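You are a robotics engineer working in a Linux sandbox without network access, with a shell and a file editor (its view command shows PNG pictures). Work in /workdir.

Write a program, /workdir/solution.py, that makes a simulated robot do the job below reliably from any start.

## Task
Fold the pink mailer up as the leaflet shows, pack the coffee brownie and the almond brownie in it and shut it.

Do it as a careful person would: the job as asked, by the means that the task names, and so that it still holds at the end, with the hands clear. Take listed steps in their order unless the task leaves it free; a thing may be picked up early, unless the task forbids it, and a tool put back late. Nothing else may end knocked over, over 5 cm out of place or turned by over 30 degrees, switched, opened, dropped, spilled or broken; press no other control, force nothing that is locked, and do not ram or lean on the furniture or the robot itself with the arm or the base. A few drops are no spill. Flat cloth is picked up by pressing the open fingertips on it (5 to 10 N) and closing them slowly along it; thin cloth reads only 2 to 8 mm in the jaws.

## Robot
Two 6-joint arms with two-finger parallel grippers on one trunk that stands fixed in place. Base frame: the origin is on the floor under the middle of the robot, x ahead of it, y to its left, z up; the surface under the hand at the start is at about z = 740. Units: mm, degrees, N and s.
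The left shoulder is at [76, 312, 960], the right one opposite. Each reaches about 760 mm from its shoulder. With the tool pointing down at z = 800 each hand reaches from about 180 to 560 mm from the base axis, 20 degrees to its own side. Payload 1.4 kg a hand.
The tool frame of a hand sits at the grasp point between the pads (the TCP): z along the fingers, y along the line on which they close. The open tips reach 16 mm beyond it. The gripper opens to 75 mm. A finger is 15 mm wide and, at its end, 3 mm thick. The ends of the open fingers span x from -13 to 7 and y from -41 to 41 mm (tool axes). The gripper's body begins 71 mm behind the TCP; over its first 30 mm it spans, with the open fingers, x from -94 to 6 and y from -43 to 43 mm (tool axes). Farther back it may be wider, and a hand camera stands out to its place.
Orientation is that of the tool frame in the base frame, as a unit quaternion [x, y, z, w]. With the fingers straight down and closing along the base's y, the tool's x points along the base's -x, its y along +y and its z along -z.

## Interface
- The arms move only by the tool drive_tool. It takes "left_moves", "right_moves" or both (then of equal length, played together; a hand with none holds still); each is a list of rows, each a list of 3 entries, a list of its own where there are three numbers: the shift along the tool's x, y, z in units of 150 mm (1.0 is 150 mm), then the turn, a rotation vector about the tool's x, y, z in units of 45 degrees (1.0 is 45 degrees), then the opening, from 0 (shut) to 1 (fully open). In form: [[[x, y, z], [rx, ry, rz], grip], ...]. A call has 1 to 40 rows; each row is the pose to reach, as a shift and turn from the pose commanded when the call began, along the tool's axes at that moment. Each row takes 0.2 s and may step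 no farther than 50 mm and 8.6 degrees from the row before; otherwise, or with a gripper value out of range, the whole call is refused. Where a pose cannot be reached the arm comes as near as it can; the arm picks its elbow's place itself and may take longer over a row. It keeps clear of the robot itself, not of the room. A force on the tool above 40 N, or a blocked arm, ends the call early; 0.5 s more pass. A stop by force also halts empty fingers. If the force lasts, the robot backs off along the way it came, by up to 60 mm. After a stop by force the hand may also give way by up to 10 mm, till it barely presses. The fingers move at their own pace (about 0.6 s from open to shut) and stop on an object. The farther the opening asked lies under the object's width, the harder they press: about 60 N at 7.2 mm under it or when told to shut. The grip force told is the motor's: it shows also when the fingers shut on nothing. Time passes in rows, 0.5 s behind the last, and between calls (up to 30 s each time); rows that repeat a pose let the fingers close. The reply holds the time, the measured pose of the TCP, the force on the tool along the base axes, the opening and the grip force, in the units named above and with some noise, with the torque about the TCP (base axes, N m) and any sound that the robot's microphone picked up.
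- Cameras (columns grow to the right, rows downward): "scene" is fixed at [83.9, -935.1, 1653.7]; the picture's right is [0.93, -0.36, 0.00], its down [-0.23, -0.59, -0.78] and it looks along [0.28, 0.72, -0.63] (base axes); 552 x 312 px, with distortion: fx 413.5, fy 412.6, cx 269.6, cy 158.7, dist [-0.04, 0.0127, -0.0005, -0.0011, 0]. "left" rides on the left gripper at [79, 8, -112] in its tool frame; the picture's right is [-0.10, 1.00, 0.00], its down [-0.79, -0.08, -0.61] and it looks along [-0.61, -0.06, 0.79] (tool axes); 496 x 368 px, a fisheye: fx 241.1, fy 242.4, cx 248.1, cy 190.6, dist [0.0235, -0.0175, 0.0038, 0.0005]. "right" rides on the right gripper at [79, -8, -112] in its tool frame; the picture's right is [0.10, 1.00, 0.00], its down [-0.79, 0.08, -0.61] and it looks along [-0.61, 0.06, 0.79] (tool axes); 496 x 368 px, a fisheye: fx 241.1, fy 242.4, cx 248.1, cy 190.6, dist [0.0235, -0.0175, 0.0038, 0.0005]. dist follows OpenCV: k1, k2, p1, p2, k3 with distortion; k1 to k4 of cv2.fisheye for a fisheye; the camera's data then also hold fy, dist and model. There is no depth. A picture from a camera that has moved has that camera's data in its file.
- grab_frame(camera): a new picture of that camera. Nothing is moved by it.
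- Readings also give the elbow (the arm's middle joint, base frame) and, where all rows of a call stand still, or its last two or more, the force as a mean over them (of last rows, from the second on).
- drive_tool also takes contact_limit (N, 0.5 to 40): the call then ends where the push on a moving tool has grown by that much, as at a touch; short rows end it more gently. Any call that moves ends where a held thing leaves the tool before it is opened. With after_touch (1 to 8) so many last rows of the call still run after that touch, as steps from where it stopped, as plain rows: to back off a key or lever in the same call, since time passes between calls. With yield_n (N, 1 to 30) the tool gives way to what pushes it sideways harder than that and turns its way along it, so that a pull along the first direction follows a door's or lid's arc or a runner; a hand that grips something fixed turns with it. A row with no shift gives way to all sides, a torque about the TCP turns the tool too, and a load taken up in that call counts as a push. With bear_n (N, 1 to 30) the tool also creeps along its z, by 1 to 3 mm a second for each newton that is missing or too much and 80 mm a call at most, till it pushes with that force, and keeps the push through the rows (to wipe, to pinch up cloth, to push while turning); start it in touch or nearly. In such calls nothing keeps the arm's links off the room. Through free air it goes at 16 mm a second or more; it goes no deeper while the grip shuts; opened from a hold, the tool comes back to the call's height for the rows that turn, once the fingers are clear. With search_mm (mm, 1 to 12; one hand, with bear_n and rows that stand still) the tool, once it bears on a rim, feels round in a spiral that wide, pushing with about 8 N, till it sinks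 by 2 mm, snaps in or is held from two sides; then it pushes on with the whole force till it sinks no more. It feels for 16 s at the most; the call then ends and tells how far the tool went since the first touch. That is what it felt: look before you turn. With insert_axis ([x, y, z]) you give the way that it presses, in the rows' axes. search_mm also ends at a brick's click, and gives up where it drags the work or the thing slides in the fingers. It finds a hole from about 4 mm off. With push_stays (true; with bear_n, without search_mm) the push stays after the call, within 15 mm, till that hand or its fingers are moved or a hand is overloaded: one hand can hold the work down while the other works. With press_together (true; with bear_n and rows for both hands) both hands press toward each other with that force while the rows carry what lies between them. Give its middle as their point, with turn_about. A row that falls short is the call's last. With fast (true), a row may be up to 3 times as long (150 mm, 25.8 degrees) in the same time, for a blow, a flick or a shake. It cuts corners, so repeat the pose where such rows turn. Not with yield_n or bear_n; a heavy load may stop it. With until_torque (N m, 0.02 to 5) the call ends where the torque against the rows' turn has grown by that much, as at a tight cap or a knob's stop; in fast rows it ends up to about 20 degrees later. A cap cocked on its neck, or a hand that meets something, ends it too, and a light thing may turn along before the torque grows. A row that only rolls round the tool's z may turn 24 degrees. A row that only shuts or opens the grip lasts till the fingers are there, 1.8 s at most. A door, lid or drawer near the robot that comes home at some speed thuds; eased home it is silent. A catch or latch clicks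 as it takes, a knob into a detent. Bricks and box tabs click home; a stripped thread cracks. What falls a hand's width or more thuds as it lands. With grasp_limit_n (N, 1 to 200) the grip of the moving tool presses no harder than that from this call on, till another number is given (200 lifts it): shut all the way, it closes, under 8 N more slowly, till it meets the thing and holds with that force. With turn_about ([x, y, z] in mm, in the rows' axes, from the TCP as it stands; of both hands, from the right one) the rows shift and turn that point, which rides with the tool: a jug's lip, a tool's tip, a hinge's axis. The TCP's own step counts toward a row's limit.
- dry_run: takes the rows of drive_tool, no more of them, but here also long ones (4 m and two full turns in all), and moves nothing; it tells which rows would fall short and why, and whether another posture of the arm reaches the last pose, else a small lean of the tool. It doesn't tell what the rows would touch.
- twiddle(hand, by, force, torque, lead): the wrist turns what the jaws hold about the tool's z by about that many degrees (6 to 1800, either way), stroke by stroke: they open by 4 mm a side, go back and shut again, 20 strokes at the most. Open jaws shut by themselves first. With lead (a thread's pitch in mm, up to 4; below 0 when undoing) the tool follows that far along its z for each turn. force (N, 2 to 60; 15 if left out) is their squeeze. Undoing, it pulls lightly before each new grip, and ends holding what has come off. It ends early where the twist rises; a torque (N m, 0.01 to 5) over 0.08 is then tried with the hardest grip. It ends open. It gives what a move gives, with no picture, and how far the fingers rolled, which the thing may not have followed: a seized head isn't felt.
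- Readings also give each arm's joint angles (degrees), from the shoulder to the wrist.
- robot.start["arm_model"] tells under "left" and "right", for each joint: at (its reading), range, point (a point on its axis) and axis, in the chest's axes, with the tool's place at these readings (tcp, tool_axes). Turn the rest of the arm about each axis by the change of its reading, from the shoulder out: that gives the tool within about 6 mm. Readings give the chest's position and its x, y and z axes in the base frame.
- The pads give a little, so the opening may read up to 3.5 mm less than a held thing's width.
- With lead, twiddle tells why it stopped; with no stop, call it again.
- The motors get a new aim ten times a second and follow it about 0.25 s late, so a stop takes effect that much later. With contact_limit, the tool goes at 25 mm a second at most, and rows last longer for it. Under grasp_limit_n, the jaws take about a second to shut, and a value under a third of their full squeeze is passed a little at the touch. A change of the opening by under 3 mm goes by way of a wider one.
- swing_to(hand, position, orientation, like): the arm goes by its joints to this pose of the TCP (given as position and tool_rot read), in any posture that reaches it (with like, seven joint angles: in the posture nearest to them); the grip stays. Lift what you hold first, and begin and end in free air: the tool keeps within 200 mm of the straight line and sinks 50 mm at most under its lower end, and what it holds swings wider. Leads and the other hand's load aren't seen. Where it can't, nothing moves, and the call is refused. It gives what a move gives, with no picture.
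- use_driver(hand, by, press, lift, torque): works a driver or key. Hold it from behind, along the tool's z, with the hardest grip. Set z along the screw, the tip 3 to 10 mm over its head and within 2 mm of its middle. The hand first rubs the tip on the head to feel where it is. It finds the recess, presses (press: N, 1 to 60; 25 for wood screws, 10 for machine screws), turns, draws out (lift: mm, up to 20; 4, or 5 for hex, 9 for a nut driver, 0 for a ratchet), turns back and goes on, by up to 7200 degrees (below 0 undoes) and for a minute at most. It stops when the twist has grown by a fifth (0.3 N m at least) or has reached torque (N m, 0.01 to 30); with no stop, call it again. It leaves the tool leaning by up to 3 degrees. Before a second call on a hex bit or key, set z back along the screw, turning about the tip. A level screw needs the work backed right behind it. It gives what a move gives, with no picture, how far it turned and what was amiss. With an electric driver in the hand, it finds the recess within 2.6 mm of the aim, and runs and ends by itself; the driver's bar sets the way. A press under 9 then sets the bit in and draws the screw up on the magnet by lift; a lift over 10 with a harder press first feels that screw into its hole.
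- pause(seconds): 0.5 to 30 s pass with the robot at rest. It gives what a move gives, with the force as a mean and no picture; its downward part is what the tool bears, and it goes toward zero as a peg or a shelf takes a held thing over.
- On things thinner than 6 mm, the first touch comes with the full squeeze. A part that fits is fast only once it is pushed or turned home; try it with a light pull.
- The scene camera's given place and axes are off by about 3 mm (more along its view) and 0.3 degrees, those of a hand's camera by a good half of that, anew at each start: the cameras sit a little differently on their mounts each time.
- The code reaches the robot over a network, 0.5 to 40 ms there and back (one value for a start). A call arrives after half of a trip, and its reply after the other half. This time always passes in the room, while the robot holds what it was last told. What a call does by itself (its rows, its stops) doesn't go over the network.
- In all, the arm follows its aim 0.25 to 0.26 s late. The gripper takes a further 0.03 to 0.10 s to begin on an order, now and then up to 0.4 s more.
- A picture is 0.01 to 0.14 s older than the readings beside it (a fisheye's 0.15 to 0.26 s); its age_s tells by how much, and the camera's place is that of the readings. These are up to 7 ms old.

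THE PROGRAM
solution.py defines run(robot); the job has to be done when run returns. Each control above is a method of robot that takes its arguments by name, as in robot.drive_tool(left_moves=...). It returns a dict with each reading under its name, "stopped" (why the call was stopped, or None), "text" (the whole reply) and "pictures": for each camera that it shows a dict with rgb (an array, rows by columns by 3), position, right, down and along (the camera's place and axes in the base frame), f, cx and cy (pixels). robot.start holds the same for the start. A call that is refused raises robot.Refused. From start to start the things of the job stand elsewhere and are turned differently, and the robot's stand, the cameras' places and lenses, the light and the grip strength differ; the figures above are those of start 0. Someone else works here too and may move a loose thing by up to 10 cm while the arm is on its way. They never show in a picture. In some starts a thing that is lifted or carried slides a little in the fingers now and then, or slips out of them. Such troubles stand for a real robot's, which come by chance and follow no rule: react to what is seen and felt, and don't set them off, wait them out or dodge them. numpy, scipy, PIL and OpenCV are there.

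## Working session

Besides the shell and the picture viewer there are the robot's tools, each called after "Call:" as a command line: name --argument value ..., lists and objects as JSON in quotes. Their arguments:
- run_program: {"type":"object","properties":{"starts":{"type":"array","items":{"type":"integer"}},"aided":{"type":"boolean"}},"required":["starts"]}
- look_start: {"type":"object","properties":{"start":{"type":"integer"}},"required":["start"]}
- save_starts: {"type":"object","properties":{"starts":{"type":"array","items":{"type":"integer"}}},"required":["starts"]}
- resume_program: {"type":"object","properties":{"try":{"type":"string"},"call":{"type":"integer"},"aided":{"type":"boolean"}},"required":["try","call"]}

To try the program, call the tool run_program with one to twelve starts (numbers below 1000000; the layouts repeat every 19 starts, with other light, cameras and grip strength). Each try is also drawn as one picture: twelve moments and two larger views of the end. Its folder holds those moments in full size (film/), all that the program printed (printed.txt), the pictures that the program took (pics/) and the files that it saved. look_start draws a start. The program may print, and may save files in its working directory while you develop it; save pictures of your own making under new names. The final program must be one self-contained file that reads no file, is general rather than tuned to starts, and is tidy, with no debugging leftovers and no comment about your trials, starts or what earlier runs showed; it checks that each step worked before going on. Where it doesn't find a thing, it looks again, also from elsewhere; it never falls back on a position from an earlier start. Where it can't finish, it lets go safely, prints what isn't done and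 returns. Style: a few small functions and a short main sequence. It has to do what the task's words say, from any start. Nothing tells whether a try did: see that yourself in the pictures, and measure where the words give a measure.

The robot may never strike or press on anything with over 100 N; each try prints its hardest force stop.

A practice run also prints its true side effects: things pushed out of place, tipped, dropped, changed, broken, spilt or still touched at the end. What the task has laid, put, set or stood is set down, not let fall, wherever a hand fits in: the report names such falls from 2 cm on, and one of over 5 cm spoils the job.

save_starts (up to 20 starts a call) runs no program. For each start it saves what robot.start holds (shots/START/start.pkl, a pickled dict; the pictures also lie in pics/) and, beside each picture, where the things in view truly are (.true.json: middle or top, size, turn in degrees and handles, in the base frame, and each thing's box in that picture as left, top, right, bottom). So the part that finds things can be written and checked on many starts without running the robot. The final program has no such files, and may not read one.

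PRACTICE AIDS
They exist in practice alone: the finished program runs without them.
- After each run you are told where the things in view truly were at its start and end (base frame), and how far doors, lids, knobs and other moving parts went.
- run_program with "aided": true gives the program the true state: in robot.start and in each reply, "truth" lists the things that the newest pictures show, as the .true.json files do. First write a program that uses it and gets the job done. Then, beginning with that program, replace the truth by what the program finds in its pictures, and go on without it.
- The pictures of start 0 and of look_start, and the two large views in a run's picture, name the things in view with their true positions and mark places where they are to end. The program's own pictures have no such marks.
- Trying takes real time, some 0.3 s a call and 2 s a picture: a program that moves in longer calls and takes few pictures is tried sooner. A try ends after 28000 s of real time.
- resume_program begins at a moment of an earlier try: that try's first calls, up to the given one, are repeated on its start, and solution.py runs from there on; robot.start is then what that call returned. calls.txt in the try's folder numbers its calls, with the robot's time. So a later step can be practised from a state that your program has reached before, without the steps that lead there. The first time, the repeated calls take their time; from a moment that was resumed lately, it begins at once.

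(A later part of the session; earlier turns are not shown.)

```bash
cd /workdir/dev; ls; wc -l p*.py; cat p9_lid.py
```

```text
a_balls.py
a_err.py
a_fric.py
a_grip.py
a_ident.py
a_outl.py
a_views.py
all.py
all_s.py
balls.py
bot0.py
cam.py
chain.py
draw.py
dry.py
e1.py
e10.py
e11.py
e12.py
e13.py
e14.py
e15.py
e16.py
e17.py
e18.py
e19.py
e2.py
e20.py
e21.py
e22.py
e23.py
e24.py
e25.py
e26.py
e3.py
e4.py
e5.py
e6.py
e7.py
e8.py
e9.py
e_ident.py
e_views.py
ed1.py
ed10.py
ed11.py
ed12.py
ed13.py
ed14.py
ed15.py
ed16.py
ed17.py
ed18.py
ed2.py
ed3.py
ed4.py
ed5.py
ed6.py
ed7.py
ed8.py
ed9.py
f.sh
final.py
fits.py
g.sh
geo.py
harness.py
kin.py
last.sh
loc.py
log.sh
mk.py
mkset.py
mont.py
old_p6.txt
old_p7.txt
old_seat.txt
outl0.py
p1_math.py
p2_arm.py
p3_cam.py
p4_model.py
p5_see.py
p6_moves.py
p6z_look.py
p7_fold.py
p8_pack.py
p9_lid.py
p9z_main.py
pics.py
rect0.py
sec.sh
sim.py
spheres.py
steps.py
sub.py
t1.py
t10.py
t11.py
t12.py
t13.py
t14.py
t15.py
t16.py
t17.py
t18.py
t19.py
t2.py
t20.py
t21.py
t22.py
t23.py
t24.py
t25.py
t26.py
t27.py
t28.py
t29.py
t3.py
t30.py
t31.py
t4.py
t5.py
t6.py
t7.py
t8.py
t9.py
t_arm.py
util.py
  100 p1_math.py
  322 p2_arm.py
   48 p3_cam.py
   81 p4_model.py
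  173 p5_see.py
   69 p6_moves.py
  164 p6z_look.py
  277 p7_fold.py
  138 p8_pack.py
  130 p9_lid.py
  158 p9z_main.py
   13 pics.py
 1673 total
# ---------------------------------------------------------------- the lid

LOWERED, PROPPED, SQUEEZED = 130, 133, 152


def slant_of(hands):
    """How far the lid has come over from lying flat on the table; 180 is shut."""
    return hands.angles["back"] + hands.angles["lid"]


def on_lid(hands, panel, slant, bend=0):
    """The pose of a wing or the tuck when the lid stands at this slant."""
    back = np.interp(slant, (85, 120), (85, 90))
    return folded(panel, {"back": back, "lid": slant - back, panel: bend})


def at_wing(hands, bend, slant, out=0):
    """The pose of the jaws astride a wing, or so far drawn back from it."""
    along = [-cos(48), -sin(48), 0]
    return on_lid(hands, ("wing", 1), slant, bend) @ pose([WING + 22, 190, 0], facing(along, -Y)) @ pose(-Z * out)


def fold_wings(hands):
    """Each hand takes a wing and turns it in; together they lower the lid till the wings are between the walls."""
    first, bent = min(slant_of(hands), 122), {arm: np.clip(hands.angles["wing", arm.side], 22, 88) for arm in hands.both}
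    hands.place(*[hands.path(arm, PAD).jaws(66).swing(at_wing(hands, bend, first + 4, 90)).to(at_wing(hands, bend, first + 2, 55), pace=15)
                  for arm, bend in bent.items()], within=2.5)
    hands.play(*[hands.path(arm, PAD).to(at_wing(hands, bend, first), pace=10).jaws(6, 3).jaws(0, 3) for arm, bend in bent.items()],
               grasp_limit_n=25)
    report(hands, f'gripped {hands.left.gap} {hands.right.gap}', 'scene')
    if min(arm.gap for arm in hands.both) < 0.6:
        raise Bumped("a wing is not between the jaws")
    paths = [hands.path(arm, PAD) for arm in hands.both]
    for bend, slant in ((40, 78), (60, 82), (78, 88), (88, 98), (93, 108), (94, 119), (93, LOWERED)):
        for path in paths:
            path.to(at_wing(hands, max(bend, bent[path.arm]), slant), push=-Z * 0.7, pace=10)
    hands.play(*[path.wait(2) for path in paths])
    hands.angles["lid"] = LOWERED - hands.angles["back"]
    report(hands, 'lowered', 'scene')


def leave_wing(hands, arm):
    hands.play(hands.path(arm, PAD).jaws(30, 3).to(at_wing(hands, 88, LOWERED), push=[0, 0, 0]).to(at_wing(hands, 84, LOWERED - 4, 75), pace=14)
               .to(leaning([220, -75, 130], 50, -35)))
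    report(hands, 'left the wing', 'scene')


def prop_lid(hands, arm):
    """Lays the closed fingers across the rim, where they stop the wing's edge and so the lid."""
    prop = leaning([86, -40, 62], 43, 0, 180)
    hands.place(hands.path(arm, TOE).jaws(0).swing(pose([70, -10, 30]) @ prop).to(pose([28, 0, 10]) @ prop, pace=14), within=2)
    hands.play(hands.path(arm, TOE).to(pose(Z * 6) @ prop, pace=6).to(prop, push=-Z * 12, pace=2).wait(1))
    report(hands, 'propped', 'scene')


def pinch_tuck(hands, path, bend, slant, push):
    """Brings the near fingertip to the outside of the tuck and the far one, once it reaches, as far down the lid."""
    reach, tilt = table(bend, (0, 46, 14), (60, 46, 8), (90, 46, 3), (130, 44, 3))
    reach -= np.interp(bend - hands.angles["tuck"], (5, 60), (7, 0))
    gap = min(75, 2 * reach * cos(bend / 2) + 3)
    near = apply(on_lid(hands, "tuck", slant, bend), [10, LID + reach, -2])
    return path.jaws(gap).to(jaws_at(near, max(tilt, slant + min(bend / 2, 65) - 180)) @ pose(-Y * gap / 2), push=push, pace=7)


def jaws_at(p, tilt):
    """A pose with the jaws closing across the lid's front edge, tilted towards the robot."""
    return pose(p, turn(X * tilt) @ leaning(p, 12)[:3, :3])


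def reach_tuck(hands, arm):
    """Sets the near fingertip of the open jaws on the tuck, which keeps the lid from rising."""
    bend = hands.angles["tuck"]
    start = pinch_tuck(hands, hands.path(arm), bend - 16, slant_of(hands) - 2, None).T
    hands.place(hands.path(arm).jaws(75).swing(pose([130, -10, 10]) @ start).to(pose([40, 0, 15]) @ start).to(start, pace=12), within=2.5)
    path = pinch_tuck(hands, hands.path(arm), bend + 5, slant_of(hands), -Z * 0.6)
    hands.play(pinch_tuck(hands, path, bend + 5, LOWERED, None).wait(1))
    report(hands, 'on tuck', 'scene')


def fold_tuck(hands, arm):
    """The jaws squeeze the tuck against the lid, which the other hand props meanwhile."""
    other = hands.other(arm)
    prop_lid(hands, other)
    more = np.zeros(3)
    for bend in [bend for bend in (12, 22, 36, 52, 68, 84, 100, 115, 130, 142, SQUEEZED) if bend > hands.angles["tuck"]]:
        axes = on_lid(hands, "tuck", PROPPED, bend)[:3, :3]
        force = np.array([0, 0.3 + bend / 110, min(3.9, 0.8 + bend / 7)]) + more
        path = pinch_tuck(hands, hands.path(arm), bend, PROPPED, axes @ force)
        hands.play(path.wait(1))
        more += 0.5 * (arm.felt() @ path.frame[:3, :3] @ axes - force) * [0, 1, 1]
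    report(hands, f'tuck folded {more}', 'scene')
    hands.play(hands.path(arm).to(push=[0, 0.5, -1.5], rows=3))
    hands.play(hands.path(other, TOE).to(push=[0, 0, 0]).by([35, 0, 3], pace=9).by([50, 0, 30]))
    report(hands, 'unpropped', 'scene')


def tuck_in(hands, arm):
    """Steers the squeezed tuck behind the front wall, lets it spring against it, and presses the lid down."""
    path = hands.path(arm)
    for slant in (142, 150, 157, 164):
        pinch_tuck(hands, path, SQUEEZED, slant, [0, -0.3, -1.8])
    for slant, gap, tilt in ((164, 38, 28), (165, 54, 6), (170, 72, -1), (177, 72, -6), (183, 72, -8)):
        far = apply(on_lid(hands, "tuck", slant), [10, LID - 43, -2])
        path.jaws(gap).to(jaws_at(far, tilt) @ pose(Y * gap / 2), push=-Z * 3.5, pace=7)
    hands.play(path.to(push=-Z * 7).wait(2))
    report(hands, 'pressed', 'scene')
    hands.play(lift_off(hands, arm, 60))
    report(hands, 'lid free', 'scene')


def raise_lid(hands, arm):
    """Gets a fingertip under a tuck that has stayed outside, and lifts the lid by it."""
    def at(v, z):
        return leaning([60, v, min(z, 166 - 0.33 * hands.angles["tuck"])], 62, -20, -90)

    hands.place(hands.path(arm).jaws(0).swing(pose([110, 0, 80]) @ at(-84, 24)).to(pose([70, -6, 6]) @ at(-84, 24), pace=15), within=3)
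    path = hands.path(arm).to(at(-84, 24), pace=10)
    for v, z in ((-82, 60), (-70, 90), (-52, 118), (-34, 140), (-20, 154)):
        path.to(at(v, z), pace=8)
    hands.play(path.wait(2))
    report(hands, 'lid raised', 'scene')
    hands.play(hands.path(arm).to(at(-34, 134), pace=8).by([100, -10, 0], pace=15))


def press_lid(hands, arm):
    hands.place(hands.path(arm).jaws(0).swing(leaning([60, -15, 200], 12)).to(leaning([10, -15, 150], 12)), within=3)
    hands.play(hands.path(arm).to(leaning([10, -35, 66], 12), push=-Z * 7, pace=6).wait(3))
    hands.play(lift_off(hands, arm, 100))
```

```bash
cd /workdir/dev; cat p9z_main.py; cat sec.sh
```

```text
# ---------------------------------------------------------------- the job

WORK = 435
SIDE_WALL = ("outer", "rim", "inner")


def bend(hands, step, arm, expected, least):
    """Repeats a step till the panels that it bends are seen to stand at this angle at least."""
    for _ in range(5):
        bring(hands)
        try:
            step(hands, arm)
        except Bumped:
            withdraw(hands, arm)
        locate(hands, expected)
        if min(hands.angles[name] for name, angle in expected.items() if angle > least) > least:
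            return
    raise NotDone(f"step {step.__name__} did not bend the card far enough")


def clear_table(hands):
    for name in hands.brownies:
        clear_away(hands, name)
    locate(hands)


def back_station(hands, room):
    """The back wall is worked where that much room is left before the leaflet; turned a little where it is far off."""
    x = min(hands.far - room, 400)
    return x, -90 - np.clip((x - 385) / 4, 0, 10)


def begin_back(hands):
    hands.station = back_station(hands, 312) if hands.far > 630 else (hands.far - 290, -55)
    bring(hands)
    if min(len(arm.sights) for arm in hands.both) < 7:
        calibrate(hands)
        locate(hands)
    bend(hands, loosen_back, hands.right, {"back": 20}, 11)
    hands.station = back_station(hands, 312)
    bend(hands, start_back, hands.right, {"back": 45, "lid": -5}, 30)


def raise_back(hands):
    if hands.box[0, 3] < 375:
        hands.station = back_station(hands, 228)
    bend(hands, finish_back, hands.right, {"back": 73}, 56)
    hands.station = WORK, -90


def raise_front(hands):
    for arm in hands.both:
        bend(hands, loosen_side, arm, {("inner", arm.side): 16}, 10)
    bend(hands, loosen_front, hands.right, {"front": 16}, 9)
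    bend(hands, push_front, hands.right, {"front": 74}, 58)


def turn_ears(hands):
    for arm in hands.both:
        bend(hands, fold_ears, arm, {("front ear", arm.side): 85, ("back ear", arm.side): 85}, 60)


def close_side(hands, arm):
    """Rolls a side up and presses it home, while the other hand holds the far ears or the far side."""
    other, second = hands.other(arm), bool(hands.locked)
    if second:
        take_side(hands, other, 13)
        glance(hands, arm)
    else:
        square_walls(hands, arm)
    hands.angles.update(front=88, back=88)
    lean_lid(hands, arm)
    if hands.angles["outer", arm.side] < 20:
        fold_ear(hands, arm, "back")
    if not roll_side(hands, arm):
        lean_lid(hands, arm)
        if not roll_side(hands, arm):
            raise Bumped("the side caught on its way up")
    lock_side(hands, arm, None if second else other)
    let_go(hands, arm, *[other] * second)


def raise_side(hands, arm):
    names = [(name, arm.side) for name in SIDE_WALL]
    for _ in range(4):
        hands.heard, walls = "", {name: hands.angles[name] for name in ENDS}
        carry_back(hands) if hands.locked else bring(hands)
        try:
            close_side(hands, arm)
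        except Bumped:
            withdraw(hands, arm)
        if "click" in hands.heard:
            names += [("front ear", arm.side), ("back ear", arm.side)]
            hands.angles.update(dict.fromkeys(names, 90))
            hands.locked.update(names, ["front"])
            return locate(hands)
        locate(hands, {**walls, **{name: max(hands.angles[name], 1) for name in names}})
    raise NotDone(f"the {arm.name} side wall did not click home")


def raise_sides(hands):
    raise_side(hands, hands.right)
    hands.station = WORK + 5, -91
    raise_side(hands, hands.left)
    hands.station = WORK + 23, -91


def pack_both(hands):
    carry_back(hands)
    pack(hands, "almond", 31, -14)
    pack(hands, "coffee", -19, 3)


def close_lid(hands, arm):
    """Does what is left to do of wings, tuck and lid."""
    if slant_of(hands) > 158 and hands.angles["tuck"] > 75:
        return press_lid(hands, arm)
    if slant_of(hands) > 124:
        raise_lid(hands, arm)
        locate(hands, {"lid": 36, "tuck": 50})
    if slant_of(hands) < 108 or min(hands.angles["wing", side] for side in (1, -1)) < 70:
        fold_wings(hands)
        leave_wing(hands, arm)
        reach_tuck(hands, arm)
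        leave_wing(hands, hands.other(arm))
    else:
        reach_tuck(hands, arm)
    fold_tuck(hands, arm)
    tuck_in(hands, arm)


def shut_lid(hands):
    locate(hands)
    carry_back(hands)
    for _ in range(4):
        try:
            close_lid(hands, hands.right)
        except Bumped:
            withdraw(hands)
        hands.angles["back"] = 87
        locate(hands, {"lid": 90, "tuck": 88, ("wing", 1): 89, ("wing", -1): 89})
        if slant_of(hands) > 170 and hands.angles["tuck"] > 70:
            return
    raise NotDone("the lid is not shut with its tuck inside")


STEPS = (calibrate, clear_table, begin_back, raise_back, raise_front, turn_ears, raise_sides, pack_both, shut_lid)


def run(robot):
    hands = Hands(robot)
    try:
        for step in STEPS:
            step(hands)
    except Exception as trouble:
        print(f"Not done, from {step.__name__} on: {trouble}")
        with suppress(robot.Refused):
            withdraw(hands)
#!/bin/bash
# sec.sh run_start tag [width] [lines]: one section of a log
awk -v t="$2" '/^== checkpoint/{on=($3==t)} on' /workdir/runs/$1/log.txt | sed 's/; the commanded pose is now the measured one//; s/the held thing left the tool/unheld/' | cut -c1-${3:-200} | head -${4:-60}
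```

```bash
cd /workdir/dev; for s in 19 20 21 23 24 25 26 28 30 31 33 35; do echo "=== $s"; ./sec.sh 053_start$s shut_lid 400 200 | grep -E "gripped|lowered|left the wing|on tuck|propped|tuck folded|unpropped|pressed|lid free|lid raised" | head -12 | cut -c1-260; done | head -150
```

```text
=== 19
=== 20
#568 gripped 2.2 2.2: box=458,7,-91,0 alm=488,4,752,84 cof=436,12,752,90 | l tip(-106,70,128) off(1,1,-1) F(0,0,1) g2 | r tip(105,70,129) off(-1,0,-1) F(0,0,1) g2
#569 lowered:  | l tip(-85,-1,100) off(0,-4,0) F(0,5,-3) g2 | r tip(87,-1,100) off(2,-4,1) F(-1,6,-3) g2
#570 left the wing:  | r tip(224,-67,131) off(4,8,1) F(0,-2,1) g30
#572 on tuck: 
#573 left the wing:  | l tip(-221,-67,134) off(-3,8,5) F(0,-1,0) g30
#578 propped:  | l tip(-93,-47,62) off(-8,-8,-2) F(5,2,-15) g0
#589 tuck folded [ 0.   0.8 -1.1]:  | r tip(11,18,123) off(1,17,11) F(-1,2,-2) g23
#591 unpropped:  | l tip(-173,-32,98) off(-5,9,3) F(2,-1,-1) g0 | r tip(9,15,120) off(-2,13,9) F(0,-1,-2) g24
#592 pressed:  | l tip(-174,-37,99) off(-5,4,4) F(3,0,-2) g0 | r tip(6,-8,95) off(-4,43,29) F(-1,-5,-16) g71
#593 lid free:  | r tip(8,-39,133) off(-2,12,8) F(0,-2,-2) g70
#606 on tuck: Lid=19 Tk=92 Rw=49 Lw=52 Lr=89 Li=90 box=406,-35,-88,0 alm=432,-36,752,86 cof=380,-32,752,92 | r tip(12,1,142) off(2,18,12) F(-1,-2,-4) g56
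#612 propped:  | l tip(-89,-51,59) off(-4,-10,-4) F(2,2,-13) g0
=== 21
#509 gripped 2.4 2.4: cof=428,12,752,86 | l tip(-108,74,130) off(-1,1,2) F(0,0,0) g2 | r tip(104,76,130) off(-2,3,0) F(1,-1,0) g2
#510 lowered:  | l tip(-84,2,99) off(2,0,0) F(0,0,-1) g2 | r tip(86,1,101) off(1,-2,1) F(0,2,-2) g2
#511 left the wing:  | r tip(221,-67,133) off(2,8,4) F(0,-1,0) g30
#513 on tuck: 
#514 left the wing:  | l tip(-219,-60,138) off(0,15,8) F(-2,-4,1) g30
#518 propped:  | l tip(-93,-44,62) off(-7,-3,0) F(5,2,-15) g0
#529 tuck folded [ 0.   1.  -1.3]:  | r tip(10,17,121) off(0,16,9) F(0,2,-2) g25
#531 unpropped:  | l tip(-172,-28,99) off(-3,12,5) F(1,-2,-1) g0 | r tip(9,14,119) off(-1,12,7) F(0,-1,-2) g24
#547 gripped 0.4 0.0: Lid=17 Tk=90 Rw=49 Lw=54 box=396,-19,-89,0 alm=432,-24,752,92 cof=378,-8,752,92 | l tip(-82,31,127) off(7,3,6) F(-1,-1,0) g0 | r tip(87,30,122) off(-1,3,0) F(1,-3,2) g0
#559 gripped 0.0 0.0: box=432,-17,-90,0 alm=466,-24,752,90 cof=414,-8,752,91 | l tip(-84,31,124) off(5,4,3) F(-1,-2,1) g0 | r tip(86,29,125) off(-1,3,3) F(0,0,0) g0
#569 gripped 0.0 0.0: Rw=47 box=471,-18,-91,0 alm=506,-24,752,89 cof=452,-8,752,90 | l tip(-85,32,126) off(4,4,4) F(-1,-2,1) g0 | r tip(87,28,126) off(0,1,4) F(0,2,-2) g0
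=== 23
#478 gripped 2.3 2.3: cof=430,-8,752,83 | l tip(-103,68,132) off(4,-1,2) F(-1,0,0) g2 | r tip(104,70,132) off(-3,2,1) F(1,0,0) g2
#479 lowered:  | l tip(-84,2,104) off(1,-1,3) F(0,4,-3) g2 | r tip(85,3,104) off(0,1,5) F(0,1,-2) g2
#480 left the wing:  | r tip(222,-68,131) off(2,8,2) F(1,-3,2) g30
#483 on tuck: 
#484 left the wing:  | l tip(-224,-65,130) off(-6,11,1) F(0,-2,1) g31
#490 propped:  | l tip(-91,-39,63) off(-3,-1,-1) F(1,0,-12) g0
#501 tuck folded [ 0.   0.9 -2.1]:  | r tip(11,13,117) off(1,12,6) F(0,2,-2) g23
#503 unpropped:  | l tip(-171,-33,98) off(-1,7,3) F(0,-1,-1) g0 | r tip(9,12,117) off(-1,10,5) F(0,-1,-2) g25
#504 pressed:  | l tip(-171,-36,99) off(-1,3,5) F(1,0,-1) g0 | r tip(9,-36,67) off(-2,15,1) F(0,-2,-7) g72
#505 lid free:  | r tip(5,-44,133) off(-6,8,9) F(0,-1,-3) g72
=== 24
=== 25
#525 gripped 2.5 2.5: box=456,8,-90,0 alm=488,8,752,90 cof=436,10,752,90 | l tip(-111,72,128) off(-4,2,-2) F(1,0,0) g2 | r tip(106,71,130) off(-1,1,1) F(0,0,0) g2
#526 lowered:  | l tip(-91,-2,95) off(-5,-5,-4) F(1,5,-2) g2 | r tip(82,4,103) off(-3,2,4) F(0,-1,-1) g2
#527 left the wing:  | l tip(-93,-2,95) off(-7,-5,-4) F(2,5,-2) g2 | r tip(224,-68,131) off(5,7,1) F(-1,-1,1) g30
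#530 on tuck: 
#531 left the wing:  | l tip(-224,-69,133) off(-5,7,4) F(2,0,-2) g30
#537 propped:  | l tip(-91,-50,62) off(-5,-10,-1) F(4,3,-15) g0
#548 tuck folded [ 0.   1.1 -1.2]:  | r tip(11,20,120) off(1,18,8) F(0,2,-2) g24
#550 unpropped:  | l tip(-172,-32,99) off(-4,10,5) F(2,-1,-2) g0 | r tip(9,16,119) off(-1,15,7) F(0,-2,-2) g24
#551 pressed:  | l tip(-173,-37,100) off(-4,4,6) F(3,0,-3) g0 | r tip(8,-34,67) off(-2,17,1) F(0,-2,-7) g72
#552 lid free:  | r tip(5,-41,139) off(-5,10,14) F(0,-1,-4) g72
=== 26
#451 gripped 2.4 2.4: cof=428,0,752,-96 | l tip(-103,72,131) off(4,3,2) F(-1,-1,0) g2 | r tip(104,75,137) off(-3,5,6) F(0,0,-1) g2
#452 lowered:  | l tip(-85,-1,102) off(2,-2,8) F(0,7,-4) g2 | r tip(86,2,106) off(0,0,7) F(-1,3,-3) g2
#453 left the wing:  | r tip(220,-62,140) off(0,13,10) F(-1,-1,-2) g30
#458 on tuck: 
#461 left the wing:  | l tip(-225,-65,129) off(-6,10,-1) F(-1,-4,3) g30
#466 propped:  | l tip(-89,-42,60) off(-1,-3,-3) F(0,0,-11) g0
#477 tuck folded [ 0.   1.1 -2. ]:  | r tip(8,16,119) off(-2,14,7) F(0,2,-2) g24
#479 unpropped:  | l tip(-173,-32,95) off(-3,7,0) F(0,-2,0) g0 | r tip(7,13,118) off(-3,12,7) F(0,-1,-2) g24
#480 pressed:  | l tip(-173,-37,97) off(-3,2,1) F(1,0,-1) g0 | r tip(6,-27,84) off(-4,24,18) F(-1,-3,-13) g73
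#481 lid free:  | r tip(6,-43,131) off(-4,8,6) F(0,-1,-2) g72
#493 lid raised: Lid=50 Tk=94 Rw=88 Lw=88 Lr=86 Li=93 box=421,1,-99,0 alm=452,-8,752,82 cof=406,0,752,-97 | r tip(57,-20,142) off(-1,1,5) F(-1,0,-1) g0
#504 on tuck: Lid=29 Rw=83 Lw=82 box=440,6,-96,0 alm=470,0,752,85 cof=424,4,752,-94 | r tip(8,-7,142) off(-2,10,11) F(0,-1,-4) g56
=== 28
#596 gripped 2.5 2.5: cof=424,0,752,88 | l tip(-109,65,127) off(-3,0,-3) F(0,0,1) g2 | r tip(106,66,131) off(-1,0,0) F(0,0,0) g2
#597 lowered:  | l tip(-89,-2,97) off(-4,-5,-3) F(1,6,-3) g2 | r tip(85,0,102) off(0,-2,3) F(-1,4,-3) g2
#598 left the wing:  | l tip(-91,-3,96) off(-6,-6,-3) F(2,7,-3) g2 | r tip(222,-72,130) off(2,4,0) F(0,-1,1) g30
#601 on tuck: 
#602 left the wing:  | l tip(-221,-70,133) off(-2,5,3) F(1,0,-1) g30
#608 propped:  | l tip(-90,-48,60) off(-4,-8,-4) F(2,2,-13) g0
#619 tuck folded [ 0.   1.3 -1.6]:  | r tip(10,15,121) off(0,14,10) F(-1,2,-3) g22
#621 unpropped:  | l tip(-171,-32,101) off(-2,9,6) F(1,-1,-2) g0 | r tip(8,13,120) off(-2,12,9) F(0,-1,-3) g25
#631 on tuck: Lid=18 Tk=82 Rw=49 Rr=86 Ri=94 Lw=51 Lr=90 box=404,-39,-85,0 alm=434,-42,752,94 cof=380,-32,752,94 | r tip(12,-3,147) off(2,16,10) F(-1,-2,-4) g62
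#637 propped:  | l tip(-90,-50,60) off(-4,-6,-3) F(3,1,-13) g0
#646 tuck folded [ 0.   3.2 -6.1]:  | l tip(-87,-50,60) off(-1,-6,-3) F(0,1,-12) g0 | r tip(12,15,118) off(2,14,6) F(-1,-2,-5) g24
#648 unpropped:  | l tip(-169,-33,103) off(1,13,9) F(2,-2,-3) g0 | r tip(12,16,117) off(2,14,6) F(-1,-2,-1) g24
=== 30
#483 gripped 2.4 2.4: alm=480,-16,752,81 cof=430,0,752,-96 | l tip(-102,66,133) off(5,1,4) F(-1,0,0) g2 | r tip(105,68,131) off(-2,2,1) F(1,0,0) g2
#484 lowered:  | l tip(-84,0,104) off(2,-3,5) F(0,6,-4) g2 | r tip(87,3,101) off(1,0,2) F(-1,1,-2) g2
#485 left the wing:  | r tip(221,-67,131) off(2,8,1) F(2,-4,4) g30
#488 on tuck: 
#489 left the wing:  | l tip(-225,-64,133) off(-5,11,4) F(1,-2,0) g30
#493 propped:  | l tip(-89,-43,61) off(-1,-4,-2) F(1,1,-12) g0
#504 tuck folded [ 0.   0.8 -1.5]:  | r tip(11,15,119) off(1,14,8) F(-1,2,-2) g22
#506 unpropped:  | l tip(-172,-33,97) off(-1,6,2) F(0,-1,0) g0 | r tip(9,13,119) off(-1,12,7) F(0,-1,-2) g24
#507 pressed:  | l tip(-173,-38,99) off(-2,1,4) F(1,0,-2) g0 | r tip(10,-38,67) off(0,13,1) F(0,-2,-7) g72
#508 lid free:  | r tip(7,-46,130) off(-4,5,6) F(0,-1,-2) g72
=== 31
#521 gripped 2.4 2.4: cof=424,-12,752,-92 | l tip(-103,67,129) off(4,1,1) F(-1,0,0) g2 | r tip(106,69,131) off(-1,2,1) F(0,0,0) g2
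#522 lowered:  | l tip(-87,-2,103) off(-2,-5,4) F(2,8,-4) g3 | r tip(86,1,100) off(0,-2,0) F(0,3,-2) g2
#523 left the wing:  | r tip(223,-66,132) off(4,9,3) F(0,-2,1) g30
#525 on tuck: 
#526 left the wing:  | l tip(-223,-72,128) off(-3,4,-1) F(0,-1,1) g30
#531 propped:  | l tip(-90,-43,60) off(-2,-4,-2) F(1,1,-12) g0
#542 tuck folded [ 0.   0.8 -2.7]:  | r tip(10,16,119) off(0,15,8) F(0,1,-2) g24
#544 unpropped:  | l tip(-173,-36,95) off(-2,4,1) F(1,-1,-1) g0 | r tip(9,14,119) off(-1,13,7) F(0,-1,-2) g24
#545 pressed:  | l tip(-173,-41,97) off(-2,-1,4) F(2,1,-2) g0 | r tip(5,-7,97) off(-5,43,31) F(-2,-5,-18) g72
#546 lid free:  | r tip(6,-37,125) off(-4,14,0) F(0,-2,0) g72
#557 gripped 0.0 0.0: Lid=20 Tk=86 Rw=50 Lw=53 Lr=90 box=393,-46,-89,0 alm=422,-52,752,-88 cof=372,-40,752,-88 | l tip(-85,26,124) off(3,1,4) F(0,1,-1) g0 | r tip(86,23,119) off(-1,-1,-2) F(0,-1,1) g0
#569 gripped 0.0 0.0: Tk=94 Li=90 box=422,-48,-89,0 alm=452,-54,752,-89 cof=400,-44,752,-88 | l tip(-89,27,123) off(0,1,3) F(0,0,-1) g0 | r tip(86,26,120) off(-2,1,-1) F(1,-2,1) g0
=== 33
#590 gripped 2.5 2.5: box=461,-5,-89,0 cof=436,8,752,-89 | l tip(-107,66,123) off(0,-2,-7) F(-1,0,2) g2 | r tip(104,70,132) off(-3,0,1) F(0,0,0) g2
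#591 lowered:  | l tip(-90,-1,96) off(-4,-4,-4) F(1,4,-2) g2 | r tip(81,3,104) off(-4,0,5) F(0,2,-2) g2
#594 left the wing:  | r tip(225,-64,135) off(6,11,6) F(-1,-1,-1) g30
#598 on tuck:  | l tip(-90,-2,96) off(-5,-5,-4) F(2,6,-2) g2
#599 left the wing:  | l tip(-227,-71,128) off(-8,5,-1) F(2,-1,0) g30
#605 propped:  | l tip(-89,-47,60) off(-3,-7,-4) F(2,2,-12) g0
#616 tuck folded [ 0.   0.9 -2.2]:  | r tip(16,19,119) off(5,18,8) F(-1,1,-2) g22
#618 unpropped:  | l tip(-172,-38,93) off(-3,3,-2) F(1,-1,0) g0 | r tip(13,17,119) off(2,16,7) F(-1,-2,-1) g25
#636 gripped 0.0 0.0: Lid=19 Tk=81 Rw=49 Rr=84 Lw=52 Lr=86 Li=93 box=410,-14,-87,0 alm=432,-12,752,-88 cof=384,-4,752,-87 | l tip(-87,24,113) off(-1,1,-6) F(-1,-4,4) g0 | r tip(91,25,119) off(4,2,-1) F(0,-2,1) g0
#646 gripped 0.0 0.0: Tk=90 box=436,-11,-86,0 alm=460,-10,752,-88 cof=408,0,752,-87 | l tip(-85,26,118) off(2,2,-3) F(-1,-3,3) g0 | r tip(90,26,122) off(5,2,1) F(-1,0,0) g0
#658 gripped 0.0 0.0: box=469,-6,-87,0 alm=492,-6,752,-89 cof=440,4,752,-88 | l tip(-84,25,116) off(3,1,-6) F(-2,-4,4) g0 | r tip(88,29,123) off(1,5,3) F(0,-2,1) g0
=== 35
#472 gripped 2.4 2.4: cof=432,0,752,-92 | l tip(-99,67,131) off(8,-3,0) F(-2,0,0) g2 | r tip(105,70,129) off(-2,0,-1) F(1,0,1) g2
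#473 lowered:  | l tip(-84,-2,106) off(1,-4,8) F(1,9,-5) g2 | r tip(87,1,102) off(2,-2,3) F(-1,4,-3) g2
#474 left the wing:  | r tip(225,-68,130) off(6,8,1) F(0,-2,2) g30
#477 on tuck: 
#478 left the wing:  | l tip(-221,-66,130) off(-2,10,1) F(-2,-5,4) g30
#482 propped:  | l tip(-89,-43,61) off(-1,-4,-3) F(0,1,-12) g0
#493 tuck folded [ 0.  -0.  -3.8]:  | r tip(12,18,120) off(2,17,8) F(-1,-1,-2) g25
#495 unpropped:  | l tip(-170,-34,98) off(1,5,3) F(-1,-1,0) g0
#513 gripped 0.0 0.0: Lid=20 Tk=85 Rw=49 Lw=53 Lr=88 box=403,-35,-91,0 alm=428,-40,752,-93 cof=380,-30,752,-91 | l tip(-80,21,120) off(7,-1,1) F(-1,0,0) g0 | r tip(86,27,118) off(-1,3,-2) F(1,-5,4) g0
#525 gripped 0.0 0.0: Tk=92 Li=92 box=432,-33,-88,0 alm=458,-36,752,-90 cof=408,-30,752,-88 | l tip(-80,20,117) off(7,-3,-3) F(-1,0,1) g0 | r tip(85,29,120) off(-3,4,0) F(1,-6,4) g0
#536 gripped 0.0 0.0: box=463,-30,-84,0 alm=488,-32,752,-86 cof=440,-28,752,-84 | l tip(-80,23,121) off(9,-3,0) F(-1,1,0) g0 | r tip(82,26,121) off(-4,1,1) F(1,-1,1) g0
```

```bash
cd /workdir/dev; cat harness.py | head -120; cat all_s.py
```

```text
# ---- development harness
import pickle, time, base64, sys, os, traceback
np.set_printoptions(precision=1, suppress=True, linewidth=200)
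LOGF = None
PICS = False       # report() takes a scene picture
SUPERVISE = False  # a wrong measure is replaced by the truth
def log(*a):
    global LOGF
    if LOGF is None: LOGF = open('log.txt', 'w')
    print(*a, file=LOGF, flush=True)
NOTES = []
def note(*a): NOTES.append(' '.join(map(str, a)))
def notes(): s = '; '.join(NOTES); NOTES.clear(); return s
class Spy:
    def __init__(s, robot, n=0):
        s.robot, s.start, s.Refused, s.n, s.truth, s.shots, s.hands, s.t, s.fits, s.when = robot, robot.start, robot.Refused, n, {}, [], None, 0, [], {}
        s.note(robot.start)
    def note(s, r, picture=True):
        if picture:
            s.fresh = {t['name'].replace('pink mailer ', ''): t for t in r.get('truth') or []}
            s.truth.update(s.fresh); s.when.update(dict.fromkeys(s.fresh, s.n))
        s.t = r.get('t', s.t)
    def __getattr__(s, name):
        def call(**k):
            r = getattr(s.robot, name)(**k); s.n += 1; s.note(r, name == 'grab_frame')
            if r.get('stopped'): log(f'  #{s.n} STOPPED', r['stopped'][:110], '@', where())
            extra = [l for l in r['text'].split('\n') if l and not l.startswith(('left_', 'right_', 'chest', 't:', 'left joints', 'right joints', 'taken', 'stops so far', 'stopped in'))]
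            if extra and name != 'dry_run': log(f'  #{s.n} t={s.t}', extra, '@', where())
            if name == 'grab_frame':
                p = r['pictures'][k['camera']]; arm = getattr(s.hands, k['camera'], None)
                s.shots.append(dict(n=s.n, cam=k['camera'], pic=p, truth=dict(s.fresh), tools={a.name: (a.place, a.gap) for a in s.hands.both}, box=s.hands.box, at=where()))
            return r
        return call
    def dump(s): pickle.dump(s.shots, open('shots.pkl', 'wb')); pickle.dump(s.fits, open('fits.pkl', 'wb'))
def where():
    f, out = sys._getframe(2), []
    while f and f.f_code.co_name not in ('experiment', 'run'):
        if f.f_code.co_name not in ('send', 'play', 'place', 'look', '<lambda>', 'report', 'call', 'spied'): out.append(f'{f.f_code.co_name}:{f.f_lineno - f.f_code.co_firstlineno}')
        f = f.f_back
    return '<'.join(out[:3])
plain_look = Hands.look
def spied_look(self, arm=None):
    camera = plain_look(self, arm); self.robot.shots[-1]['pose'] = camera.pose; camera.n = self.robot.n
    return camera
spied_look.__code__ = spied_look.__code__.replace(co_name='look')
Hands.look = spied_look
LONG = {'front': 'front wall', 'back': 'back wall', 'lid': 'lid', 'tuck': 'tuck flap', **{(k, s): w + ' ' + n for s, w in ((1, 'right'), (-1, 'left')) for k, n in {'front ear': 'front ear', 'back ear': 'back ear', 'wing': 'lid wing', 'outer': 'outer wall', 'rim': 'wall top', 'inner': 'inner wall'}.items()}}
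SHORT = {n: {'front': 'F', 'back': 'B', 'lid': 'Lid', 'tuck': 'Tk'}.get(n) or 'LR'[n[1] > 0] + {'front ear': 'fe', 'back ear': 'be', 'wing': 'w', 'outer': 'o', 'rim': 'r', 'inner': 'i'}[n[0]] for n in LONG}
def angles(spy):
    m = spy.fresh.get('pink mailer')
    now = {SHORT[n]: round(spy.fresh[l]['now']) for n, l in LONG.items() if 'now' in spy.fresh.get(l, {})}
    if m: now['box'] = '%d,%d,%d,%d' % (*m['centre'][:2], m['yaw'], m['tilt'])
    for b in ('almond', 'coffee'):
        t = spy.fresh.get(b + ' brownie')
        if t: now[b[:3]] = '%d,%d,%d,%d' % (*np.round(np.array(t['centre']) / 2) * 2, t['yaw'])
    old = vars(spy).setdefault('told', {}); new = {k: v for k, v in now.items() if (v != old.get(k) if isinstance(v, str) else abs(v - old.get(k, 0)) > 1)}; old.update(new)
    return ' '.join(f'{k}={v}' for k, v in new.items())
def report(hands, tag, cam=None):
    spy = hands.robot
    if cam and PICS: hands.look()
    B = inv(hands.box)
    log(f'#{spy.n} {tag}:', angles(spy) if cam else '', *[f'| {a.name[0]} tip{ints(apply(B @ a.place, a.point))} off{ints(B[:3, :3] @ (apply(a.place, a.point) - apply(a.aim, a.point)))} F{ints(B[:3, :3] @ a.felt())} g{a.gap:.0f}' for a in hands.both if a.place[2, 3] < 930 and moved(a)])
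def moved(a):
    old = getattr(a, 'reported', None); now = np.r_[a.place[:3, 3], a.gap, a.push]
    if old is None or abs(now - old).max() > 1.5: a.reported = now; return True
def ints(v): return '(' + ','.join(str(int(round(x))) for x in v) + ')'
def true_state(spy, since):
    T = {k: v for k, v in spy.truth.items() if spy.when[k] >= since}; Q, A = [], []
    for n, p, a in [('front wall', -1j * END, -1), ('back wall', 1j * END, 1), ('right outer wall', SIDE, -1j), ('left outer wall', -SIDE, 1j)]:
        if n in T: Q.append((complex(*T[n]['pivot'][:2]), p)); A.append(complex(*T[n]['axis'][:2]) / a)
    if 'pink mailer' in T: Q.append((complex(*T['pink mailer']['centre'][:2]), 0)); A.append(np.exp(1j * np.radians(T['pink mailer']['yaw'])))
    if not Q: return None, {}
    r = np.mean(A); r /= abs(r); c = np.mean([q - r * p for q, p in Q])
    return lying(c.real, c.imag, np.degrees(np.angle(r))), {n: T[l]['now'] for n, l in LONG.items() if l in T}
plain_fit = fit_mailer
def fit_mailer(cameras, box, angles_, unsure=(), locked=()):
    t0 = time.process_time(); out = plain_fit(cameras, box, angles_, unsure, locked); spy = SPY; t0 = time.process_time() - t0
    B, A = true_state(spy, cameras[0].n)
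    if B is not None and not cameras[0].fisheye: spy.hands.seen_off = out[0] @ inv(B)
    off = getattr(spy.hands, 'off', np.eye(4))
    spy.fits.append(dict(ns=[c.n for c in cameras], box=box, angles=dict(angles_), unsure=list(unsure), locked=set(locked), out=(out[0], dict(out[1]), *out[2:]), true=(B, A), off=off))
    if B is not None and cameras[0].fisheye: B = off @ B
    if NOTES: log('   .', notes())
    if B is None:
        log(f'#{spy.n} fit {out[2]:.2f} at {ints([*out[0][:2, 3], heading(out[0][:, 0])])}', ' '.join(f'{SHORT[n]}={a:.0f}' for n, a in out[1].items() if n in SHORT and a)); return out
    d = apart(np.eye(4), inv(B) @ out[0])
    log(f'#{spy.n} fit {out[2]:.2f} {t0:.1f}s true{ints([*B[:2, 3], heading(B[:, 0])])} err({d[0]:.1f},{d[1]:.1f},{d[5]:.1f})', ' '.join(f'{SHORT[n]}={a:.0f}' + (f'[{out[1][n]:.0f}]' if abs(out[1][n] - a) > 3 else '') for n, a in A.items() if abs(a) > 3 or abs(out[1][n]) > 3))
    if SUPERVISE and cameras[0].fisheye and (np.hypot(*d[:2]) > 5 or abs(d[5]) > 2.5 or out[2] < 0.7 or any(abs(out[1][n] - A[n]) > 12 for n in A if n in unsure)):
        log('   SUPERVISED'); return B, {**out[1], **{n: a for n, a in A.items() if abs(a) > 3}}, 1, 1e9
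    return out
plain_blank = fit_blank
def fit_blank(*a):
    SPY.hands.off = getattr(SPY.hands, 'seen_off', np.eye(4)); return plain_blank(*a)
plain_brownie = find_brownie
def find_brownie(camera, name, *a, **k):
    out = plain_brownie(camera, name, *a, **k); t = SPY.fresh.get(name + ' brownie')
    if t or out is not None:
        true = t and np.r_[apply(getattr(SPY.hands, 'off', np.eye(4)), t['centre'])[:2], t['yaw']]; got = None if out is None else np.r_[out[:2, 3], heading(out[:, 0])]
        log(f'#{SPY.n} {name} true {ints([*t["centre"], t["yaw"], t["tilt"]]) if t else None}', 'not found' if out is None else f'err {np.r_[(got - true)[:2], (got[2] - true[2] + 90) % 180 - 90]}' if t else f'got {got}', notes())
    return out
def checkpoint(hands, tag):
    spy = hands.robot
    state = {k: v for k, v in vars(hands).items() if k not in ('robot', 'left', 'right', 'both', 'reply', 'play', 'give_up')}
    pickle.dump(dict(n=spy.n, t=spy.t, tag=tag, state=state, arms=[vars(a) for a in hands.both]), open(f'ck_{tag}.pkl', 'wb')); log(f'== checkpoint {tag} call {spy.n} t={spy.t}')
RESUME = []
def begin(robot):
    global SPY
    cks = [pickle.loads(base64.b64decode(r)) for r in RESUME]
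    ck = min(cks, key=lambda c: abs(c['t'] - robot.start['t']) / 20 + sum(np.linalg.norm(a['reading'][:3, 3] - robot.start[a['name'] + '_position']) for a in c['arms'])) if cks and robot.start['t'] > 1 else None
    SPY = spy = Spy(robot, ck['n'] if ck else 0)
    if not ck:
        hands = Hands(spy)
    else:
        hands = Hands.__new__(Hands); hands.robot = spy; vars(hands).update(ck['state'])
        hands.both = hands.left, hands.right = Arm.__new__(Arm), Arm.__new__(Arm)
        for a, v in zip(hands.both, ck['arms']): vars(a).update(v)
    spy.hands = hands; spy.tag = ck and ck['tag']
    return hands
def steps(hands, last=None):
    names = [s.__name__ for s in STEPS]
plain_tuck_in = tuck_in
def tuck_in(hands, arm):
    """in some starts the first attempt is spoilt on purpose, to try the second"""
    if not getattr(hands, 'spoilt', 0) and round(hands.robot.start['left_position'][0] * 10) % 4 == 0:
        hands.spoilt = 1; log('SPOILT'); print('first tuck spoilt on purpose')
        path = hands.path(arm)
        for slant, gap, tilt in ((136, 50, 8), (140, 72, -6), (155, 72, -6), (170, 72, -1), (177, 72, -6), (183, 72, -8)):
            far = apply(on_lid(hands, "tuck", slant), [10, LID - 43, -2])
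            path.jaws(gap).to(jaws_at(far, tilt) @ pose(Y * gap / 2), push=-Z * 3.5, pace=7)
        hands.play(path.to(push=-Z * 7).wait(2)); hands.play(lift_off(hands, arm, 60))
    else:
        plain_tuck_in(hands, arm)
def experiment(hands):
    steps(hands)
```

```bash
cd /workdir/dev; ls ../runs | grep 052; sed -n '/^def pinch_tuck/,/^def shut_lid/p' ../runs/052_start0/solution.py 2>/dev/null | head -90; for d in ../runs/052_start*; do s=${d##*start}; echo "=== $s"; ./sec.sh 052_start$s shut_lid 400 200 | grep -E "lowered|tuck folded|unpropped|pressed|steer|tucked" | head -6 | cut -c1-220; done
```

```text
052_start1
052_start10
052_start11
052_start13
052_start14
052_start15
052_start17
052_start18
052_start3
052_start4
052_start6
052_start8
=== 1
=== 10
#479 lowered:  | l tip(-88,-3,95) off(1,-1,9) F(1,6,-5) g2 | r tip(85,1,104) off(0,-2,4) F(-1,4,-3) g2
#498 tuck folded [ 0.   0.4 -0.2]:  | r tip(13,-4,119) off(3,6,2) F(-1,3,-2) g37
#500 unpropped:  | l tip(-172,-42,90) off(-3,-1,-5) F(1,0,1) g0 | r tip(12,-6,120) off(2,3,3) F(0,0,-2) g37
#501 pressed:  | r tip(6,-44,67) off(-2,11,1) F(0,-1,-7) g70
=== 11
=== 13
#668 lowered:  | l tip(-85,0,100) off(1,-2,1) F(0,4,-2) g2 | r tip(85,1,99) off(-1,-2,0) F(0,2,-1) g2
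#685 tuck folded [0.  1.1 0.7]:  | r tip(16,-6,118) off(6,3,2) F(-1,4,-3) g36
#687 unpropped:  | l tip(-171,-37,101) off(-2,4,6) F(2,0,-2) g0 | r tip(13,-10,119) off(3,0,2) F(-1,1,-2) g36
#688 pressed:  | r tip(11,-44,66) off(1,9,-1) F(0,-1,-6) g70
=== 14
#507 lowered:  | l tip(-90,-5,91) off(-4,-7,-7) F(1,7,-2) g2 | r tip(83,1,103) off(-2,-2,4) F(0,3,-2) g2
#530 tuck folded [ 0.   1.2 -2.3]:  | r tip(13,0,125) off(3,10,8) F(-1,1,-4) g37
#532 unpropped:  | l tip(-174,-37,94) off(-5,4,-1) F(2,0,0) g0
#533 pressed:  | l tip(-174,-41,95) off(-5,0,1) F(3,1,-1) g0 | r tip(14,-45,70) off(5,9,3) F(-1,-1,-8) g70
=== 15
#474 lowered:  | l tip(-86,1,102) off(0,-1,3) F(1,3,-2) g2 | r tip(87,3,104) off(1,0,5) F(-1,2,-3) g2
#493 tuck folded [0.  0.2 0.6]:  | r tip(15,-6,121) off(5,4,5) F(-1,4,-3) g37
#495 unpropped:  | l tip(-169,-42,98) off(1,-1,4) F(1,1,-2) g0 | r tip(13,-7,121) off(3,2,4) F(-1,1,-3) g36
#496 pressed:  | r tip(12,-44,66) off(3,9,-1) F(-1,-1,-7) g70
=== 17
#426 lowered:  | l tip(-87,0,102) off(-1,-2,2) F(1,4,-3) g3 | r tip(84,3,101) off(-1,0,2) F(0,0,-1) g2
#442 tuck folded [0.  1.1 0. ]:  | r tip(13,-6,118) off(3,4,1) F(-1,3,-3) g36
#444 unpropped:  | l tip(-171,-35,95) off(-3,5,0) F(1,-1,0) g0 | r tip(11,-8,118) off(2,1,1) F(0,0,-2) g36
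#445 pressed:  | l tip(-172,-39,97) off(-3,1,2) F(1,0,-1) g0 | r tip(9,-42,67) off(1,11,0) F(0,-2,-7) g70
=== 18
#510 lowered:  | l tip(-88,-1,99) off(-2,-3,0) F(1,4,-3) g2 | r tip(87,1,102) off(2,-2,3) F(-1,4,-3) g2
#530 tuck folded [ 0.   1.4 -0.4]:  | r tip(12,-5,120) off(2,5,3) F(0,3,-4) g37
#532 unpropped:  | l tip(-174,-30,97) off(-3,10,2) F(1,-2,0) g0 | r tip(9,-6,120) off(-1,3,3) F(0,0,-2) g37
#533 pressed:  | l tip(-176,-35,97) off(-5,5,2) F(2,0,-1) g0 | r tip(6,-42,66) off(-2,12,-1) F(0,-2,-7) g70
=== 3
#454 lowered:  | l tip(-87,-1,100) off(-1,-4,1) F(1,6,-3) g2 | r tip(86,1,105) off(0,-2,6) F(-1,5,-3) g2
#473 tuck folded [ 0.   0.3 -0.3]:  | r tip(16,-6,116) off(6,4,0) F(-1,3,-2) g36
#475 unpropped:  | l tip(-173,-38,92) off(-5,3,-2) F(1,0,0) g0 | r tip(14,-7,117) off(4,2,0) F(-1,0,-2) g36
#476 pressed:  | l tip(-173,-42,94) off(-4,-2,-1) F(2,1,-1) g0 | r tip(10,-43,76) off(2,11,9) F(-1,-1,-10) g70
=== 4
#462 lowered:  | l tip(-85,1,102) off(0,-3,2) F(0,4,-3) g2 | r tip(86,2,102) off(0,-1,3) F(0,2,-2) g2
#483 tuck folded [0.  1.1 0.1]:  | r tip(14,2,124) off(4,12,8) F(-1,3,-4) g36
#485 unpropped:  | l tip(-171,-32,97) off(-1,9,4) F(1,-1,-1) g0 | r tip(11,0,124) off(1,10,8) F(-1,0,-3) g37
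#486 pressed:  | l tip(-171,-36,98) off(-2,5,5) F(1,0,-2) g0 | r tip(10,-38,90) off(1,16,22) F(-2,-2,-15) g70
#509 lowered:  | l tip(-82,1,92) off(4,-4,-9) F(-1,0,1) g0 | r tip(88,-11,76) off(-1,-13,-19) F(0,7,0) g1
#531 tuck folded [ 0.  -1.2 -3.3]:  | r tip(12,-8,118) off(1,2,1) F(0,0,-1) g36
=== 6
#562 lowered:  | l tip(-86,2,104) off(-1,-1,5) F(1,3,-3) g2 | r tip(86,2,98) off(0,-1,-2) F(0,1,-1) g2
=== 8
#428 lowered:  | l tip(-86,-3,102) off(-1,-6,2) F(1,8,-4) g2 | r tip(86,-1,101) off(1,-4,1) F(-1,5,-3) g2
#448 tuck folded [ 0.  -0.2  0.9]:  | l tip(-88,-48,60) off(-3,-8,-3) F(2,2,-9) g0 | r tip(14,-2,122) off(4,8,5) F(-1,4,-2) g37
#450 unpropped:  | l tip(-170,-35,95) off(-1,7,1) F(0,-1,0) g0 | r tip(12,-7,120) off(2,3,4) F(-1,0,-3) g37
#451 pressed:  | l tip(-170,-39,96) off(-1,2,2) F(1,0,-1) g0 | r tip(8,-43,66) off(0,11,-1) F(0,-2,-7) g70
```

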